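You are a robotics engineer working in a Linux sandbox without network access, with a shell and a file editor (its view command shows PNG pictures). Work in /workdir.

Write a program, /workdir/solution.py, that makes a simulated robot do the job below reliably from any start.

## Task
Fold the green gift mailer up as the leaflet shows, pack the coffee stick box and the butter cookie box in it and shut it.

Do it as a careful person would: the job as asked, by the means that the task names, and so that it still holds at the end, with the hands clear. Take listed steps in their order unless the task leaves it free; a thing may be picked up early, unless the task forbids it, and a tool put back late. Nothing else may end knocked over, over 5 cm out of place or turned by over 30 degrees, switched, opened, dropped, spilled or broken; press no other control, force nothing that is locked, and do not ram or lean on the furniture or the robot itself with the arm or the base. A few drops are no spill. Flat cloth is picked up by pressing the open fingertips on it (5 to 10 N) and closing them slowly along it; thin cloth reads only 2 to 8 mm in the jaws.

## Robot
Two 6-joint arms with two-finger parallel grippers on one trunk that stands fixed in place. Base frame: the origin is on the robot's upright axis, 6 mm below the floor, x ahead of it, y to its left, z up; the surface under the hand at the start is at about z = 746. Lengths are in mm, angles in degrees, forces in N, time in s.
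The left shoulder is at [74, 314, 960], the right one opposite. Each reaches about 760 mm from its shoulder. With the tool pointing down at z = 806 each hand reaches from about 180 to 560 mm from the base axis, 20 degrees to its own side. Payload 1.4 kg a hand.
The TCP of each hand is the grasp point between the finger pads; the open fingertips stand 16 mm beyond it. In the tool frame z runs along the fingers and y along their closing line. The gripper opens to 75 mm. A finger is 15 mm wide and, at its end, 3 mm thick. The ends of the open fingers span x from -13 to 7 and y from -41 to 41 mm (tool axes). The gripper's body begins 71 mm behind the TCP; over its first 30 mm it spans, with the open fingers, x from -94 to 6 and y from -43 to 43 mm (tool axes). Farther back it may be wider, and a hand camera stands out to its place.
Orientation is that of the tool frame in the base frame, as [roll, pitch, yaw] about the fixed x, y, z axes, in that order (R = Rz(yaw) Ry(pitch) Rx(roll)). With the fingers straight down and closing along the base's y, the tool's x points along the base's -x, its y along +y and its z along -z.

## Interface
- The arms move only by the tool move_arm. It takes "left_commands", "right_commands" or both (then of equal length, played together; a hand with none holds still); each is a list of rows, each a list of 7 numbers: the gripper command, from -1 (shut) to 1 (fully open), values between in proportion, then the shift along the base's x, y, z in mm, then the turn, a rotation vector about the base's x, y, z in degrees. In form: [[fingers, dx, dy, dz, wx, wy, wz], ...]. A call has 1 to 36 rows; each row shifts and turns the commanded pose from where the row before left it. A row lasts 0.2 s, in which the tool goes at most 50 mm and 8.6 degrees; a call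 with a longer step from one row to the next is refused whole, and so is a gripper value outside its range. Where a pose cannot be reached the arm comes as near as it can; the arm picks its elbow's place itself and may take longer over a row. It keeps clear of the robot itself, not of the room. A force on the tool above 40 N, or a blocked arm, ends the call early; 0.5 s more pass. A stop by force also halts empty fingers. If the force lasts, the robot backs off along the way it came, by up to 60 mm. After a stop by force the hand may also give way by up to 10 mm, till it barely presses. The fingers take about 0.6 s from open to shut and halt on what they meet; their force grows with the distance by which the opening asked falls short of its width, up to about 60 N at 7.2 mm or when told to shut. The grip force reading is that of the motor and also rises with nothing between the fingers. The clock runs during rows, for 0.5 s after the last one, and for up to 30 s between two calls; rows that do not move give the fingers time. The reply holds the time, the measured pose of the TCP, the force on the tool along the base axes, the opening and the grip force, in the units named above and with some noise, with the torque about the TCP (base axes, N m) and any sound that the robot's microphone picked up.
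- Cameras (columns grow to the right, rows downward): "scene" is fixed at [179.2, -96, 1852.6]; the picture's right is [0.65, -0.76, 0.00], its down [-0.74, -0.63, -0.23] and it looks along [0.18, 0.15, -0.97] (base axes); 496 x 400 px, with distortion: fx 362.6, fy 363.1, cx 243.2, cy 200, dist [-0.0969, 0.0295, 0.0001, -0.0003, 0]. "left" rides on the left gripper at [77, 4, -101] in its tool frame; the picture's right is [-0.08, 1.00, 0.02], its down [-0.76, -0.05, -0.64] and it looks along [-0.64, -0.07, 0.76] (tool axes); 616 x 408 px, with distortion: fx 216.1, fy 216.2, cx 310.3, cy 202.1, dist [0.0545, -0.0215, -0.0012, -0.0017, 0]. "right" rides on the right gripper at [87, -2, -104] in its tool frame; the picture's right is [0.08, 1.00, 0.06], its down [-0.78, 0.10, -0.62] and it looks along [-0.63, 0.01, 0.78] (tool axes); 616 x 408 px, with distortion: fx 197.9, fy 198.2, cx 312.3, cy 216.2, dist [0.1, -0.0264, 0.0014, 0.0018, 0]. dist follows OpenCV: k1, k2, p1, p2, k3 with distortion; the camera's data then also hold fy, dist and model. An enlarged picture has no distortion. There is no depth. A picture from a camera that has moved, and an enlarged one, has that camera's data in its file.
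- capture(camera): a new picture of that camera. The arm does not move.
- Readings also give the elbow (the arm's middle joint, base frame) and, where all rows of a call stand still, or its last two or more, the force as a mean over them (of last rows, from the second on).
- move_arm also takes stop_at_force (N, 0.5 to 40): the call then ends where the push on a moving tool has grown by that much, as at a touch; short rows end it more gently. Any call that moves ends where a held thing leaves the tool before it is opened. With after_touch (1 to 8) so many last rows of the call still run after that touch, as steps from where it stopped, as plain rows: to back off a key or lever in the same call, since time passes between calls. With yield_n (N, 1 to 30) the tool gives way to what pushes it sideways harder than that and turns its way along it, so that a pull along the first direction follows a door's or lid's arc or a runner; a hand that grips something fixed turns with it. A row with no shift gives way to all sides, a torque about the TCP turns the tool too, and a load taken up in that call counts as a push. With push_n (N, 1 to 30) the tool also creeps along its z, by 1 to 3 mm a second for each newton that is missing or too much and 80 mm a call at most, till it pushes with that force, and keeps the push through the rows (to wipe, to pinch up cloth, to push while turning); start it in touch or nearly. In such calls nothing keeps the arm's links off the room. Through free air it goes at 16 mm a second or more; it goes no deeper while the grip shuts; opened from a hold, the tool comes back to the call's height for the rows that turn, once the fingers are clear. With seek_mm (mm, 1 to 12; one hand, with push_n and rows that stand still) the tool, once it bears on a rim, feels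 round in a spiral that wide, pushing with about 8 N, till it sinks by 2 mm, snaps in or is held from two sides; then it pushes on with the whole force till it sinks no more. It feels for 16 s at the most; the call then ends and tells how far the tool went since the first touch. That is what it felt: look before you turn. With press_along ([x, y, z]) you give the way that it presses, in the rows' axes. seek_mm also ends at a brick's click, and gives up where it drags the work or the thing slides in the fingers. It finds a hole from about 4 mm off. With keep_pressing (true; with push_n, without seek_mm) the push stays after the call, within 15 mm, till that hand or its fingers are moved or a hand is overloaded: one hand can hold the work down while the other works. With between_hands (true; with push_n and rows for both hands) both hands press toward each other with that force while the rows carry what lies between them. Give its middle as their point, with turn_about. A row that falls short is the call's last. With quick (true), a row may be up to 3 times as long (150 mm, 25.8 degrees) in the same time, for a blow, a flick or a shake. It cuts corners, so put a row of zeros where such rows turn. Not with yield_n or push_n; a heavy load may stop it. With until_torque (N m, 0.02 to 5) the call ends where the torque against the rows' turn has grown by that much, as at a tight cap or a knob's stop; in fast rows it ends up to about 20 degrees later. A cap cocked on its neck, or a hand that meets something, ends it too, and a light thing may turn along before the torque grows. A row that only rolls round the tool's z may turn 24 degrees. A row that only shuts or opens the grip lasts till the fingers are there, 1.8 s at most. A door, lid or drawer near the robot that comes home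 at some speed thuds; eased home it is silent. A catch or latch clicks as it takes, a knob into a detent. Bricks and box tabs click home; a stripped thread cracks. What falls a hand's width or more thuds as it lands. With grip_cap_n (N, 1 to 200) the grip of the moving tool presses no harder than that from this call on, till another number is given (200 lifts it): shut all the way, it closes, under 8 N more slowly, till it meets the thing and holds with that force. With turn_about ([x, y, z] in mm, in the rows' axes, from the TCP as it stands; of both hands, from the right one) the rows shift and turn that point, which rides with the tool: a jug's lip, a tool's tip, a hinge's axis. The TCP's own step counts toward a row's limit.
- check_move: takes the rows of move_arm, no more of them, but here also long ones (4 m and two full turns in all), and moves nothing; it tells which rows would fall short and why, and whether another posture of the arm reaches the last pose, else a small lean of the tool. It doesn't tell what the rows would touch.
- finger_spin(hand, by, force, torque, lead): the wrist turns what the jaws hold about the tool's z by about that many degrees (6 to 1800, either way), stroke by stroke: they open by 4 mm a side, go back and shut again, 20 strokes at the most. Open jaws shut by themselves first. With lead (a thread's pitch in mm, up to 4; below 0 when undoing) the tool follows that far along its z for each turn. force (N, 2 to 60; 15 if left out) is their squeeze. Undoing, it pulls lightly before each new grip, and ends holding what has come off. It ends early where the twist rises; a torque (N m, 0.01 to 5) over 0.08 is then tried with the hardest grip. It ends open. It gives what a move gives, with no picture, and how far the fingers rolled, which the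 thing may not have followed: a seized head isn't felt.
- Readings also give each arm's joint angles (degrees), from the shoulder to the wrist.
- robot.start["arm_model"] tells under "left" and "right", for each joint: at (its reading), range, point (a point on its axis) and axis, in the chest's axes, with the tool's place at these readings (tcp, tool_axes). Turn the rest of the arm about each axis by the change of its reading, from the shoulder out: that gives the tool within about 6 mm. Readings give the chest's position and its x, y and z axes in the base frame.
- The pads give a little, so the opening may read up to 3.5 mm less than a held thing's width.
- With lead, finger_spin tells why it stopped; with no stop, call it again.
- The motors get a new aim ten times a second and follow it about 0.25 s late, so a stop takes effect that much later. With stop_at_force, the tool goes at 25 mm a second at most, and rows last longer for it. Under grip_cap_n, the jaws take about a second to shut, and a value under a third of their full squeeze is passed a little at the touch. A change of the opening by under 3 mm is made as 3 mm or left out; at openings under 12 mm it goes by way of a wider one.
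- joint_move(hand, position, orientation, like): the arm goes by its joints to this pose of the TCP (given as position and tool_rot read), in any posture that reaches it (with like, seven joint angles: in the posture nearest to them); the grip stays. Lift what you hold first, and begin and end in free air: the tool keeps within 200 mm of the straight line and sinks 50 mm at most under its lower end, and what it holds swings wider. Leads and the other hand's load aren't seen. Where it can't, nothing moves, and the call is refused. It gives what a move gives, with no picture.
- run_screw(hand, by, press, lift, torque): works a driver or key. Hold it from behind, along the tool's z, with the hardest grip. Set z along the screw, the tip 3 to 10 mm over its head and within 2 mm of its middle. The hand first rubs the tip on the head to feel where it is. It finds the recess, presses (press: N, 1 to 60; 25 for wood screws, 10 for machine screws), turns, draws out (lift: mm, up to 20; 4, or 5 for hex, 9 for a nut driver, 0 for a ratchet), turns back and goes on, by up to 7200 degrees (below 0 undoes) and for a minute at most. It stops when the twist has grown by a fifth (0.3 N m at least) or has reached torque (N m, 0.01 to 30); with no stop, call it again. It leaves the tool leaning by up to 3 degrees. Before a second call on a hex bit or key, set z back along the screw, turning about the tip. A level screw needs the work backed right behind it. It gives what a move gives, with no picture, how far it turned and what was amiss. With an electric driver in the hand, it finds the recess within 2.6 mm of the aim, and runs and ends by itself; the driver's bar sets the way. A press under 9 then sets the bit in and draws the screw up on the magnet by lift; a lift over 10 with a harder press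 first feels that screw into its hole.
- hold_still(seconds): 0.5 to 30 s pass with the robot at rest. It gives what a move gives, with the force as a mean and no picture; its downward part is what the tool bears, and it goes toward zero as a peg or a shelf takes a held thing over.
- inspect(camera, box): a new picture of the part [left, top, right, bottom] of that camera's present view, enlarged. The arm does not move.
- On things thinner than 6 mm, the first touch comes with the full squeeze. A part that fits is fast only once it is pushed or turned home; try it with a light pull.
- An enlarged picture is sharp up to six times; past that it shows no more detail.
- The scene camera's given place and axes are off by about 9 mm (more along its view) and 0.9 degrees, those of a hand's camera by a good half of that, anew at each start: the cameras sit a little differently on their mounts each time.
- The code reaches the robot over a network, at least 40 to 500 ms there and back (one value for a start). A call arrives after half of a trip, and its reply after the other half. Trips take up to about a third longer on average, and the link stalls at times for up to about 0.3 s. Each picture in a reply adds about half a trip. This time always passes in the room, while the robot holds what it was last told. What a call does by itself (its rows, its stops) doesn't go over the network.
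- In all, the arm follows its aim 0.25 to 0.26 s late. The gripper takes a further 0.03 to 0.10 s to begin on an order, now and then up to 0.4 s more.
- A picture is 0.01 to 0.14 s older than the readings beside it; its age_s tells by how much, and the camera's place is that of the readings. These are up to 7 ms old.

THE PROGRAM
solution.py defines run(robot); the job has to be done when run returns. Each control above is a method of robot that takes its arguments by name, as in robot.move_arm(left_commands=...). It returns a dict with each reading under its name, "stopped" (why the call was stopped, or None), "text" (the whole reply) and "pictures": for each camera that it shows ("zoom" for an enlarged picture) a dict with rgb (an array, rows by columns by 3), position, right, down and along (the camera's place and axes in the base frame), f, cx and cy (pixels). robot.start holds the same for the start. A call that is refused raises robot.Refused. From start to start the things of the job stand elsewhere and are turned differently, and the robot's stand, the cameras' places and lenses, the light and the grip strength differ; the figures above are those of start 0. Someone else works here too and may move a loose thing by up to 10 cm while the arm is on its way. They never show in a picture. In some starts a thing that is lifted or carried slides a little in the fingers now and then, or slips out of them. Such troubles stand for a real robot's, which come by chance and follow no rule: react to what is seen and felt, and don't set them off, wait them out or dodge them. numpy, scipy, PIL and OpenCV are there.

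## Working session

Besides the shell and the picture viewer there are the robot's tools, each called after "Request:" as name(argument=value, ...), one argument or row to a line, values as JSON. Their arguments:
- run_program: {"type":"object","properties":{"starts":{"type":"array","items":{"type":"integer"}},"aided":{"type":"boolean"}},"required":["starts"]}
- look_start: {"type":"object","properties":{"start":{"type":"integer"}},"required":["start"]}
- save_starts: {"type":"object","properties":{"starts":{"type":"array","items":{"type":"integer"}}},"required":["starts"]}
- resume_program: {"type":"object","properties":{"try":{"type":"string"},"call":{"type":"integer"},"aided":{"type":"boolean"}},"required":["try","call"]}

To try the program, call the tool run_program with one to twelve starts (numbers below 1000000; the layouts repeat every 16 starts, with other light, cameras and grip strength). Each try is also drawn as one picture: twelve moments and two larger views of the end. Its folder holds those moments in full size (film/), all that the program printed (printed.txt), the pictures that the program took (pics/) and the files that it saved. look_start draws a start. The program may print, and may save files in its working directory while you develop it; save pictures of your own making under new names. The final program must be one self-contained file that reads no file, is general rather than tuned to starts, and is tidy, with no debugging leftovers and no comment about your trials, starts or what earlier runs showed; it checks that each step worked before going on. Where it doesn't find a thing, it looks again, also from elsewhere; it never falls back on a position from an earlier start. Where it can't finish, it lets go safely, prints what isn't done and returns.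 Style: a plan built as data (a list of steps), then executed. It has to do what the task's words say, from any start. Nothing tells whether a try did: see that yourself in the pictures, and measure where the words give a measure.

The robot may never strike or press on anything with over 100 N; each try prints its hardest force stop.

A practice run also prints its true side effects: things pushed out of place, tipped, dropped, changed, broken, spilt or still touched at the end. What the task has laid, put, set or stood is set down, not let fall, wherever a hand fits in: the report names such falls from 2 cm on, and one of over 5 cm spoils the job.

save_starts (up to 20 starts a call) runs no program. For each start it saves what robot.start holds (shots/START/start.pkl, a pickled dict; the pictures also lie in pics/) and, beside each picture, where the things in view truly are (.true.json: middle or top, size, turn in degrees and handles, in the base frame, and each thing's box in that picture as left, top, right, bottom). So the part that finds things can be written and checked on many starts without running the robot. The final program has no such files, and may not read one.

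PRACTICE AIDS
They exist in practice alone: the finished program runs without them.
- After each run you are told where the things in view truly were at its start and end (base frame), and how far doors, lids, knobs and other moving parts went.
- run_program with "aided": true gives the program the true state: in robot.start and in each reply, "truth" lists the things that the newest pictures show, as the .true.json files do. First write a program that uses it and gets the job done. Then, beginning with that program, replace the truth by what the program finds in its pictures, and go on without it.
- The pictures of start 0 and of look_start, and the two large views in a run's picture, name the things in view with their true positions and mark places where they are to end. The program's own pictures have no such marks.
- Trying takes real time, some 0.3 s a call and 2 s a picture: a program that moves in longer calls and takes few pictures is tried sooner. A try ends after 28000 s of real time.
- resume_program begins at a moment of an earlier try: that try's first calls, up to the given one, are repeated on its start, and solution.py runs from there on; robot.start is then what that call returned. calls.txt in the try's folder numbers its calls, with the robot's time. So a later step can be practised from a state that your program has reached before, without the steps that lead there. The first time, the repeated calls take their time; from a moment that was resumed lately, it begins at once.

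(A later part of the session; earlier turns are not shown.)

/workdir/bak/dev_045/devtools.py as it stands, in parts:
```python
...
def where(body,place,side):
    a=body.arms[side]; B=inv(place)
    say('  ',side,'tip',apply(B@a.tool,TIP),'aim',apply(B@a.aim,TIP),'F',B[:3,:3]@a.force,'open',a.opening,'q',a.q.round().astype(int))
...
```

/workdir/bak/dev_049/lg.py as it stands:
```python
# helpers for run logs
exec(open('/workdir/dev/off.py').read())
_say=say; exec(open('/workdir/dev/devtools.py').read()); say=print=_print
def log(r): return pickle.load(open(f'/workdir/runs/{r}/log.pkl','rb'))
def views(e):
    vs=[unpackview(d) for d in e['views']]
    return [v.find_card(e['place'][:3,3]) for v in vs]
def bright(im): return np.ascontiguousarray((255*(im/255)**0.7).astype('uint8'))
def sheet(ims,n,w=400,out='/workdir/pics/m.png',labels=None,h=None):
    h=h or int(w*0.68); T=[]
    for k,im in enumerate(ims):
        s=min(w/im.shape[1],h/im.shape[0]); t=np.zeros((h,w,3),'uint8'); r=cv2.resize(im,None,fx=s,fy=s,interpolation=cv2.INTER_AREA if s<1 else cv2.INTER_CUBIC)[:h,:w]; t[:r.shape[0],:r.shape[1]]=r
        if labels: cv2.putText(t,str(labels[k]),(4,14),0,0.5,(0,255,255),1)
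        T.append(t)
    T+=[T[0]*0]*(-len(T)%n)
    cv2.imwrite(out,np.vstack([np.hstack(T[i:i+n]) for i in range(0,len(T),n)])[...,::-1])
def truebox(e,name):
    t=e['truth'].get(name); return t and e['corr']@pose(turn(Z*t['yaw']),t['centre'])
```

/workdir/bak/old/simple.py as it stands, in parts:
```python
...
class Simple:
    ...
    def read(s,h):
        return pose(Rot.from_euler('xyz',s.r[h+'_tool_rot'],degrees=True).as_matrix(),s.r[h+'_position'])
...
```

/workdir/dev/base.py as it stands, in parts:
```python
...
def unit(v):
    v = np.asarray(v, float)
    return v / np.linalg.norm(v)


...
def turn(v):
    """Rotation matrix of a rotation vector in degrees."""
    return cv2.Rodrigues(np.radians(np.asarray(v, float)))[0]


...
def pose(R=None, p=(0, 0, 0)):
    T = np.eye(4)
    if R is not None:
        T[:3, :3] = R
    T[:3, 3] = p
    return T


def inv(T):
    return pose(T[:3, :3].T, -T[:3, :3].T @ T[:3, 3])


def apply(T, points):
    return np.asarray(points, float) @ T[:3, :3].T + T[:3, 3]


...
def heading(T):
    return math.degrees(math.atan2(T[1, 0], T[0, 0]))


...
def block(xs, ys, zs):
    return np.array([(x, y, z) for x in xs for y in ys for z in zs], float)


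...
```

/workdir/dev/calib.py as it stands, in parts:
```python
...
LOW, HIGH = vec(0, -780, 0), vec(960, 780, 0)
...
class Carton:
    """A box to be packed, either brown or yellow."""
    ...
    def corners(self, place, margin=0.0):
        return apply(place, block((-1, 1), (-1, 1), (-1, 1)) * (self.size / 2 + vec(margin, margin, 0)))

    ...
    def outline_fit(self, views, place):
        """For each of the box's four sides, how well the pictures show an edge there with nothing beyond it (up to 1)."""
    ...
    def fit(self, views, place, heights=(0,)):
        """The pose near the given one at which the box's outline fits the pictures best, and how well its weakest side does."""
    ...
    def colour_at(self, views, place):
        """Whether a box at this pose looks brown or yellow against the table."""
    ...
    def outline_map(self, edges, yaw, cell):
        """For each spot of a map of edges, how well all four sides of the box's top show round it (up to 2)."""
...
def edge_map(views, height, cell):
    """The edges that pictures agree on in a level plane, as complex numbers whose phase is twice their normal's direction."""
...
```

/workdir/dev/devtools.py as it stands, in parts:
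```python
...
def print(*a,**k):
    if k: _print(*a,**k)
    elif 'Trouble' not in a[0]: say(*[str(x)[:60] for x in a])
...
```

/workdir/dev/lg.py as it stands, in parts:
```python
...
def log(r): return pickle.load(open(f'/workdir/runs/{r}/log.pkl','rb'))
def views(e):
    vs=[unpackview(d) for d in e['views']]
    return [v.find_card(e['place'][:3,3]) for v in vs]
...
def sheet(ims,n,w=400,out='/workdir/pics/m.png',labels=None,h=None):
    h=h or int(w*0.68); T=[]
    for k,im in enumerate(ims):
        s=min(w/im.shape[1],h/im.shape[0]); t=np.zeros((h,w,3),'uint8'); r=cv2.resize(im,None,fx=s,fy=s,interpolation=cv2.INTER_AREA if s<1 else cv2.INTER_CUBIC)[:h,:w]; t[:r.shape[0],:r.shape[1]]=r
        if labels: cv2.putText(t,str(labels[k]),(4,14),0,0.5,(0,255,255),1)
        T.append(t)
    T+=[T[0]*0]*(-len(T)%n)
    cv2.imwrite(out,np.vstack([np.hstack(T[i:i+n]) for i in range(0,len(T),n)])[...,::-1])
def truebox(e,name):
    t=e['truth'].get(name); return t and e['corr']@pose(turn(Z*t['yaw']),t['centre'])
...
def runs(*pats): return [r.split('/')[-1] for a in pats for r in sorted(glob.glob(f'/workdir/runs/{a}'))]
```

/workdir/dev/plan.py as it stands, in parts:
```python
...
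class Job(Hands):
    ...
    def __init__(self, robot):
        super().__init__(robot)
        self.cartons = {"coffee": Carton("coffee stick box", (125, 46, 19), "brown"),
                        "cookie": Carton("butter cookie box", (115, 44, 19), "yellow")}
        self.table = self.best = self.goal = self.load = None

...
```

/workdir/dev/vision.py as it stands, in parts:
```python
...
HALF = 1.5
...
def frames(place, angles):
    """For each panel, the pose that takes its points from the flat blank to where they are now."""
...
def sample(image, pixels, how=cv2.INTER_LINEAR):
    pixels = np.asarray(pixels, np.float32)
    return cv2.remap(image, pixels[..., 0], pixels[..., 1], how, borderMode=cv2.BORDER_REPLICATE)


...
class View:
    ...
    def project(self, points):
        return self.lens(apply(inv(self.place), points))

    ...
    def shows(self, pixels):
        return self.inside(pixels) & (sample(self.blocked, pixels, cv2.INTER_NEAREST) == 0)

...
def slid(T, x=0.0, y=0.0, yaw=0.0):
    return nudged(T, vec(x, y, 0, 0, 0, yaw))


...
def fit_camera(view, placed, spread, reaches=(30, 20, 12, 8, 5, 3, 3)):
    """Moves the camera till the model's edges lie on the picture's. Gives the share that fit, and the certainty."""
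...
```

```bash
cd /workdir && cat > /tmp/h6.py <<'E'
exec(open('/workdir/dev/lg.py').read())
ims=[];L=[]
c=Carton("butter cookie box",(115,44,19),"yellow")
for e in log('057_start85'):
    if e['tag']=='carton' and e['n'] in(80,101):
        v=views(e)[0]; P=truebox(e,c.name); px=v.project(c.corners(P)); lo=np.maximum(px.min(0)-30,0).astype(int); hi=(px.max(0)+30).astype(int)
        ims.append(v.rgb[lo[1]:hi[1],lo[0]:hi[0]]); L.append(str(c.outline_fit([v],c.fit([v],P)[0])))
for e in log('057_start91'):
    if e['tag']=='refind' and e['n']==114:
        for v in views(e):
            P=truebox(e,c.name); px=v.project(c.corners(P))
            if v.shows(px).sum()>1:
                lo=np.maximum(px.min(0)-50,0).astype(int); hi=(px.max(0)+50).astype(int)
                ims.append(v.rgb[lo[1]:hi[1],lo[0]:hi[0]]); L.append(c.colour_at([v],P))
        print(P[:3,3],heading(P))
sheet(ims,3,420,labels=L,h=330)
E
python3 /tmp/h6.py
```

```text
[ 585.6 -303.5  752. ] 97.50570137902996
```

View /workdir/pics/m.png

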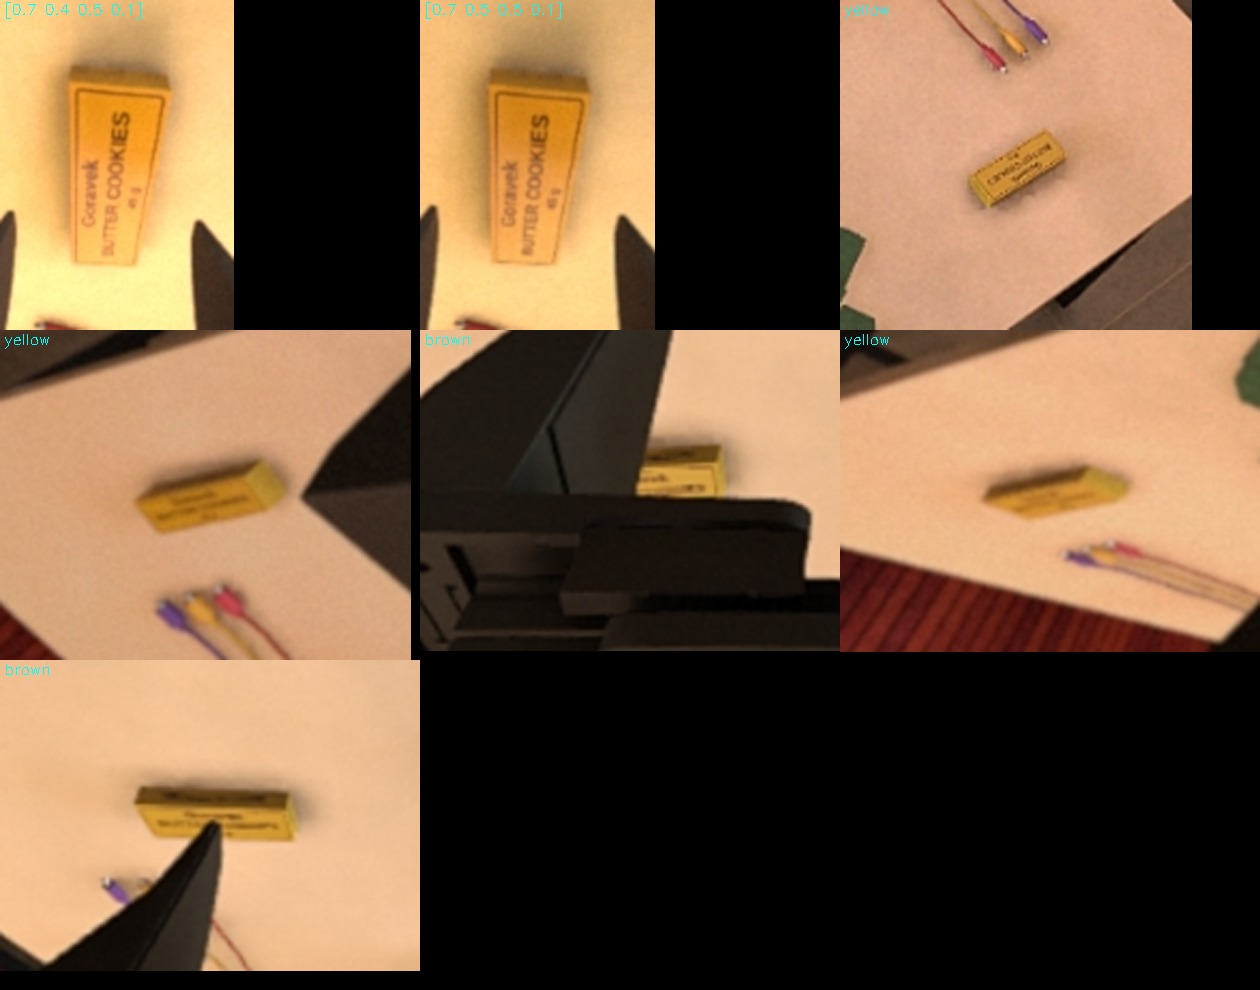

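```bash
cd /workdir && cat > /tmp/h7.py <<'E'
exec(open('/workdir/dev/lg.py').read())
C=[Carton("coffee stick box",(125,46,19),"brown"),Carton("butter cookie box",(115,44,19),"yellow")]
D=[];CL=[];SV=[]
for r in runs('05[0237]*'):
    try: LG=log(r)
    except Exception: continue
    k=0
    for e in LG:
        if e['tag'] in('survey','refind') and e['corr'] is not None:
            k+=1
            if k<4: SV.append((r,e))
        if e['tag']=='carton' and e['corr'] is not None: CL.append((r,e))
pickle.dump(SV,open('/tmp/sv.pkl','wb')); pickle.dump(CL,open('/tmp/cl.pkl','wb')); print(len(SV),len(CL))
for r,e in SV:
    vs=views(e)
    if not e['angles']['back']>20 and e['tag']=='refind':
        for view in vs[1:]: fit_camera(view, frames(e['place'], {}), [5, 5, 5, 1.5, 1.5, 1.5], (12, 8, 5, 3, 3))
    for c in C:
        P=truebox(e,c.name)
        if P is None or (np.abs(apply(inv(e['place']),P[:3,3])[:2])<(50,80)).all(): continue
        table=e['place'][2,3]-HALF
        edges = edge_map(vs, table + c.size[2], 3); maps = np.array([c.outline_map(edges, yaw, 3) for yaw in range(0, 180, 4)]); w=maps.max(0)
        i,j=np.indices(w.shape); far=np.ones(w.shape,bool)
        for o in C:
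            Q=truebox(e,o.name)
            if Q is not None: far&=np.hypot(LOW[0]+3*i-Q[0,3],LOW[1]+3*j-Q[1,3])>39
        near=np.hypot(LOW[0]+3*i-P[0,3],LOW[1]+3*j-P[1,3])<20
        row,col=np.unravel_index(np.where(near,w,-9).argmax(),w.shape)
        place = pose(turn(Z * 4 * maps[:, row, col].argmax()), LOW + (3 * row, 3 * col, table + c.size[2] / 2))
        F=[]
        for view in vs:
            px=view.project(apply(place,block(np.linspace(-.8,.8,15),np.linspace(-.6,.6,5),(1,))*c.size/2)); ok=view.shows(px)
            around = cv2.morphologyEx(view.smooth, cv2.MORPH_CLOSE, np.ones((101, 101)))
            F.append(sample((view.smooth + 3) / (around + 3),px[None])[0][ok])
        D.append((r,e['n'],c.colour,w[row,col],w[far].max(),F))
pickle.dump(D,open('/tmp/col.pkl','wb'))
print(sorted((round(d[3],2),d[0][4:],d[1]) for d in D)[:6],sorted((round(d[4],2),d[0],d[1]) for d in D)[-5:])
E
time python3 /tmp/h7.py | sed 's/np.float[0-9]*//g'; cat > /tmp/h8.py <<'E'
import pickle,numpy as np
np.set_printoptions(precision=2,suppress=True,linewidth=200)
D=pickle.load(open('/tmp/col.pkl','rb'))
fs={'g':lambda p:np.median(p[:,1]),'g/b':lambda p:np.median(p[:,1]/p[:,2]),'g-b':lambda p:np.median(p[:,1]-p[:,2]),'r-b':lambda p:np.median(p[:,0]-p[:,2]),'r':lambda p:np.median(p[:,0]),'mg-b':lambda p:np.mean(p[:,1]-p[:,2])}
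for n,f in fs.items():
    print(n,*[np.percentile([f(np.vstack(d[5])) for d in D if d[2]==c],(0,5,50,95,100)) for c in('brown','yellow')],'single',*[np.percentile([f(p) for d in D if d[2]==c for p in d[5] if len(p)>30],(0,2,98,100)) for c in('brown','yellow')])
E
python3 /tmp/h8.py
```

```text
67 205Traceback (most recent call last):
  File "/tmp/h7.py", line 34, in <module>
    F.append(sample((view.smooth + 3) / (around + 3),px[None])[0][ok])
             ~~~~~~~~~~~~~~~~~~~~~~~~~~~~~~~~~~~~~~~~~~~~~~~~~~~~^^^^
IndexError: boolean index did not match indexed array along axis 1; size of axis is 3 but size of corresponding boolean axis is 75

real	0m4.637s
user	0m2.501s
sys	0m1.165s
Traceback (most recent call last):
  File "/tmp/h8.py", line 3, in <module>
    D=pickle.load(open('/tmp/col.pkl','rb'))
                  ~~~~^^^^^^^^^^^^^^^^^^^^^
FileNotFoundError: [Errno 2] No such file or directory: '/tmp/col.pkl'
```

```bash
cd /workdir && grep -n "def sample" -A6 dev/vision.py; grep -n "def shows" -A5 dev/vision.py; sed -i 's/ok=view.shows(px)/ok=view.shows(px[None])[0]/' /tmp/h7.py; time python3 /tmp/h7.py | sed 's/np.float[0-9]*//g'; python3 /tmp/h8.py
```

```text
106:def sample(image, pixels, how=cv2.INTER_LINEAR):
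107-    pixels = np.asarray(pixels, np.float32)
108-    return cv2.remap(image, pixels[..., 0], pixels[..., 1], how, borderMode=cv2.BORDER_REPLICATE)
109-
110-
111-def disc(radius):
112-    return cv2.getStructuringElement(cv2.MORPH_ELLIPSE, (2 * radius + 1,) * 2)
164:    def shows(self, pixels):
165-        return self.inside(pixels) & (sample(self.blocked, pixels, cv2.INTER_NEAREST) == 0)
166-
167-    def block(self, pieces, margin):
168-        """Marks what these convex pieces cover as not to be looked at."""
169-        mask = np.zeros_like(self.blocked)
67 205
[((0.11), 'start53', 866), ((0.75), 'start91', 125), ((0.77), 'start91', 114), ((0.82), 'start91', 88), ((0.89), 'start86', 91), ((0.9), 'start75', 115)] [((0.56), '057_start91', 88), ((0.56), '057_start91', 114), ((0.58), '050_start54', 120), ((0.6), '050_start54', 97), ((0.76), '053_start64', 88)]
g [0.34 0.39 0.57 0.87 0.89] [0.7  0.71 0.9  0.94 0.95] single [0.25 0.35 1.   1.  ] [0.63 0.68 0.98 1.  ]
g/b [0.97 1.01 1.15 1.29 1.37] [1.33 1.4  2.15 4.4  4.58] single [0.9  0.94 1.43 1.61] [ 1.06  1.25  6.53 15.71]
g-b [-0.01  0.01  0.08  0.13  0.14] [0.19 0.24 0.47 0.69 0.69] single [-0.08 -0.05  0.18  0.18] [0.05 0.16 0.74 0.77]
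r-b [-0.21  0.1   0.18  0.28  0.3 ] [0.26 0.33 0.53 0.74 0.75] single [-0.26 -0.06  0.33  0.37] [0.05 0.27 0.82 0.91]
r [0.27 0.47 0.7  0.91 0.93] [0.8  0.85 0.96 0.99 0.99] single [0.21 0.42 1.   1.  ] [0.78 0.81 1.   1.  ]
mg-b [-0.01 -0.01  0.07  0.12  0.13] [0.19 0.25 0.47 0.69 0.69] single [-0.08 -0.05  0.18  0.18] [0.1  0.18 0.72 0.79]
real	3m45.740s
user	3m39.636s
sys	0m6.938s
```

```bash
cd /workdir && cat >> /tmp/h8.py <<'E'
for n,f in {'max':lambda F:max(np.mean(p[:,1]-p[:,2]) for p in F if len(p)>20),'p80':lambda F:np.percentile(np.vstack(F)@(0,1,-1),80),'p90':lambda F:np.percentile(np.vstack(F)@(0,1,-1),90)}.items():
    print(n,*[np.sort([f(d[5]) for d in D if d[2]==c])[[0,1,2,-3,-2,-1]] for c in('brown','yellow')])
E
python3 /tmp/h8.py | tail -3; cat > /tmp/h9.py <<'E'
exec(open('/workdir/dev/lg.py').read())
C={c.name:c for c in [Carton("coffee stick box",(125,46,19),"brown"),Carton("butter cookie box",(115,44,19),"yellow")]}
rng=np.random.default_rng(0); T=[];Fa=[]
CL=[(r,e) for r,e in pickle.load(open('/tmp/cl.pkl','rb')) if r[:3] in('053','057','052')]
for r,e in CL[int(sys.argv[1])::2]:
    c=C[e['more'][0]]; P=truebox(e,c.name); G=e['more'][1]
    if P is None or (np.abs(apply(inv(e['place']),G[:3,3])[:2])<(50,80)).all(): continue
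    v=views(e)
    for k in range(3):
        g=G if k==0 else slid(G,*(unit(rng.normal(size=2))*rng.uniform(25,80)),rng.normal()*10)
        p,_=c.fit(v,g,(0,-3,3,-6,6) if k==0 else (0,-6,6)); s=np.sort(c.outline_fit(v,p)); d=apply(inv(P),p[:3,3]); a=(heading(p)-heading(P)+90)%180-90
        (T if abs(d[0])<10 and abs(d[1])<6 and abs(a)<5 else Fa).append((r,e['n'],k,s,d,a))
pickle.dump((T,Fa),open(f'/tmp/fit{sys.argv[1]}.pkl','wb'))
E
export OMP_NUM_THREADS=1 OPENBLAS_NUM_THREADS=1; time (python3 /tmp/h9.py 0 & python3 /tmp/h9.py 1; wait); python3 - <<'E'
import pickle,numpy as np
np.set_printoptions(precision=2,suppress=True,linewidth=200)
a,b=[pickle.load(open(f'/tmp/fit{i}.pkl','rb')) for i in(0,1)]; T=[t for t in a[0]+b[0] if t[2]==0]; F=a[1]+b[1]; print(len(T),len(F))
for n,w in {'min':(1,0,0,0),'2nd':(0,1,0,0),'two':(.5,.5,0,0),'mean':(.25,)*4}.items():
    print(n,np.sort([t[3]@w for t in T])[:7],np.sort([t[3]@w for t in F])[-7:])
for t in sorted(F,key=lambda t:-t[3][:2].sum())[:5]: print(t)
E
```

```text
max [0.01 0.02 0.02 0.18 0.18 0.18] [0.26 0.26 0.27 0.78 0.78 0.79]
p80 [0.01 0.02 0.02 0.19 0.19 0.19] [0.25 0.25 0.26 0.76 0.76 0.81]
p90 [0.03 0.03 0.03 0.2  0.2  0.2 ] [0.28 0.28 0.28 0.85 0.85 0.86]
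120 242
min [0.05 0.14 0.17 0.18 0.28 0.3  0.31] [0.12 0.12 0.14 0.15 0.16 0.35 0.52]
2nd [0.4  0.41 0.41 0.41 0.43 0.43 0.44] [0.41 0.42 0.45 0.5  0.52 0.53 0.59]
two [0.25 0.27 0.31 0.31 0.34 0.39 0.4 ] [0.22 0.26 0.29 0.29 0.34 0.43 0.52]
mean [0.41 0.42 0.44 0.44 0.45 0.47 0.47] [0.36 0.36 0.38 0.46 0.51 0.52 0.59]
('057_start92', 112, 0, array([0.52, 0.52, 0.59, 0.74]), array([12.05,  1.81, -6.  ]), 2.3757966179138776)
('053_start56', 782, 2, array([0.35, 0.5 , 0.61, 0.63]), array([11.13,  2.57, -6.  ]), -0.3635204224633526)
('057_start96', 699, 1, array([0.15, 0.53, 0.55, 0.63]), array([-3.15, 19.7 ,  0.  ]), 0.7317928002850067)
('057_start87', 95, 2, array([0.14, 0.45, 0.46, 0.48]), array([-12.54,   1.51,  -6.  ]), -0.7536411228875295)
('057_start83', 98, 2, array([-0.02,  0.59,  0.74,  0.75]), array([-12.3 ,   2.42,  -6.  ]), -1.4999541598342034)
real	0m25.953s
user	0m49.765s
sys	0m0.294s
```

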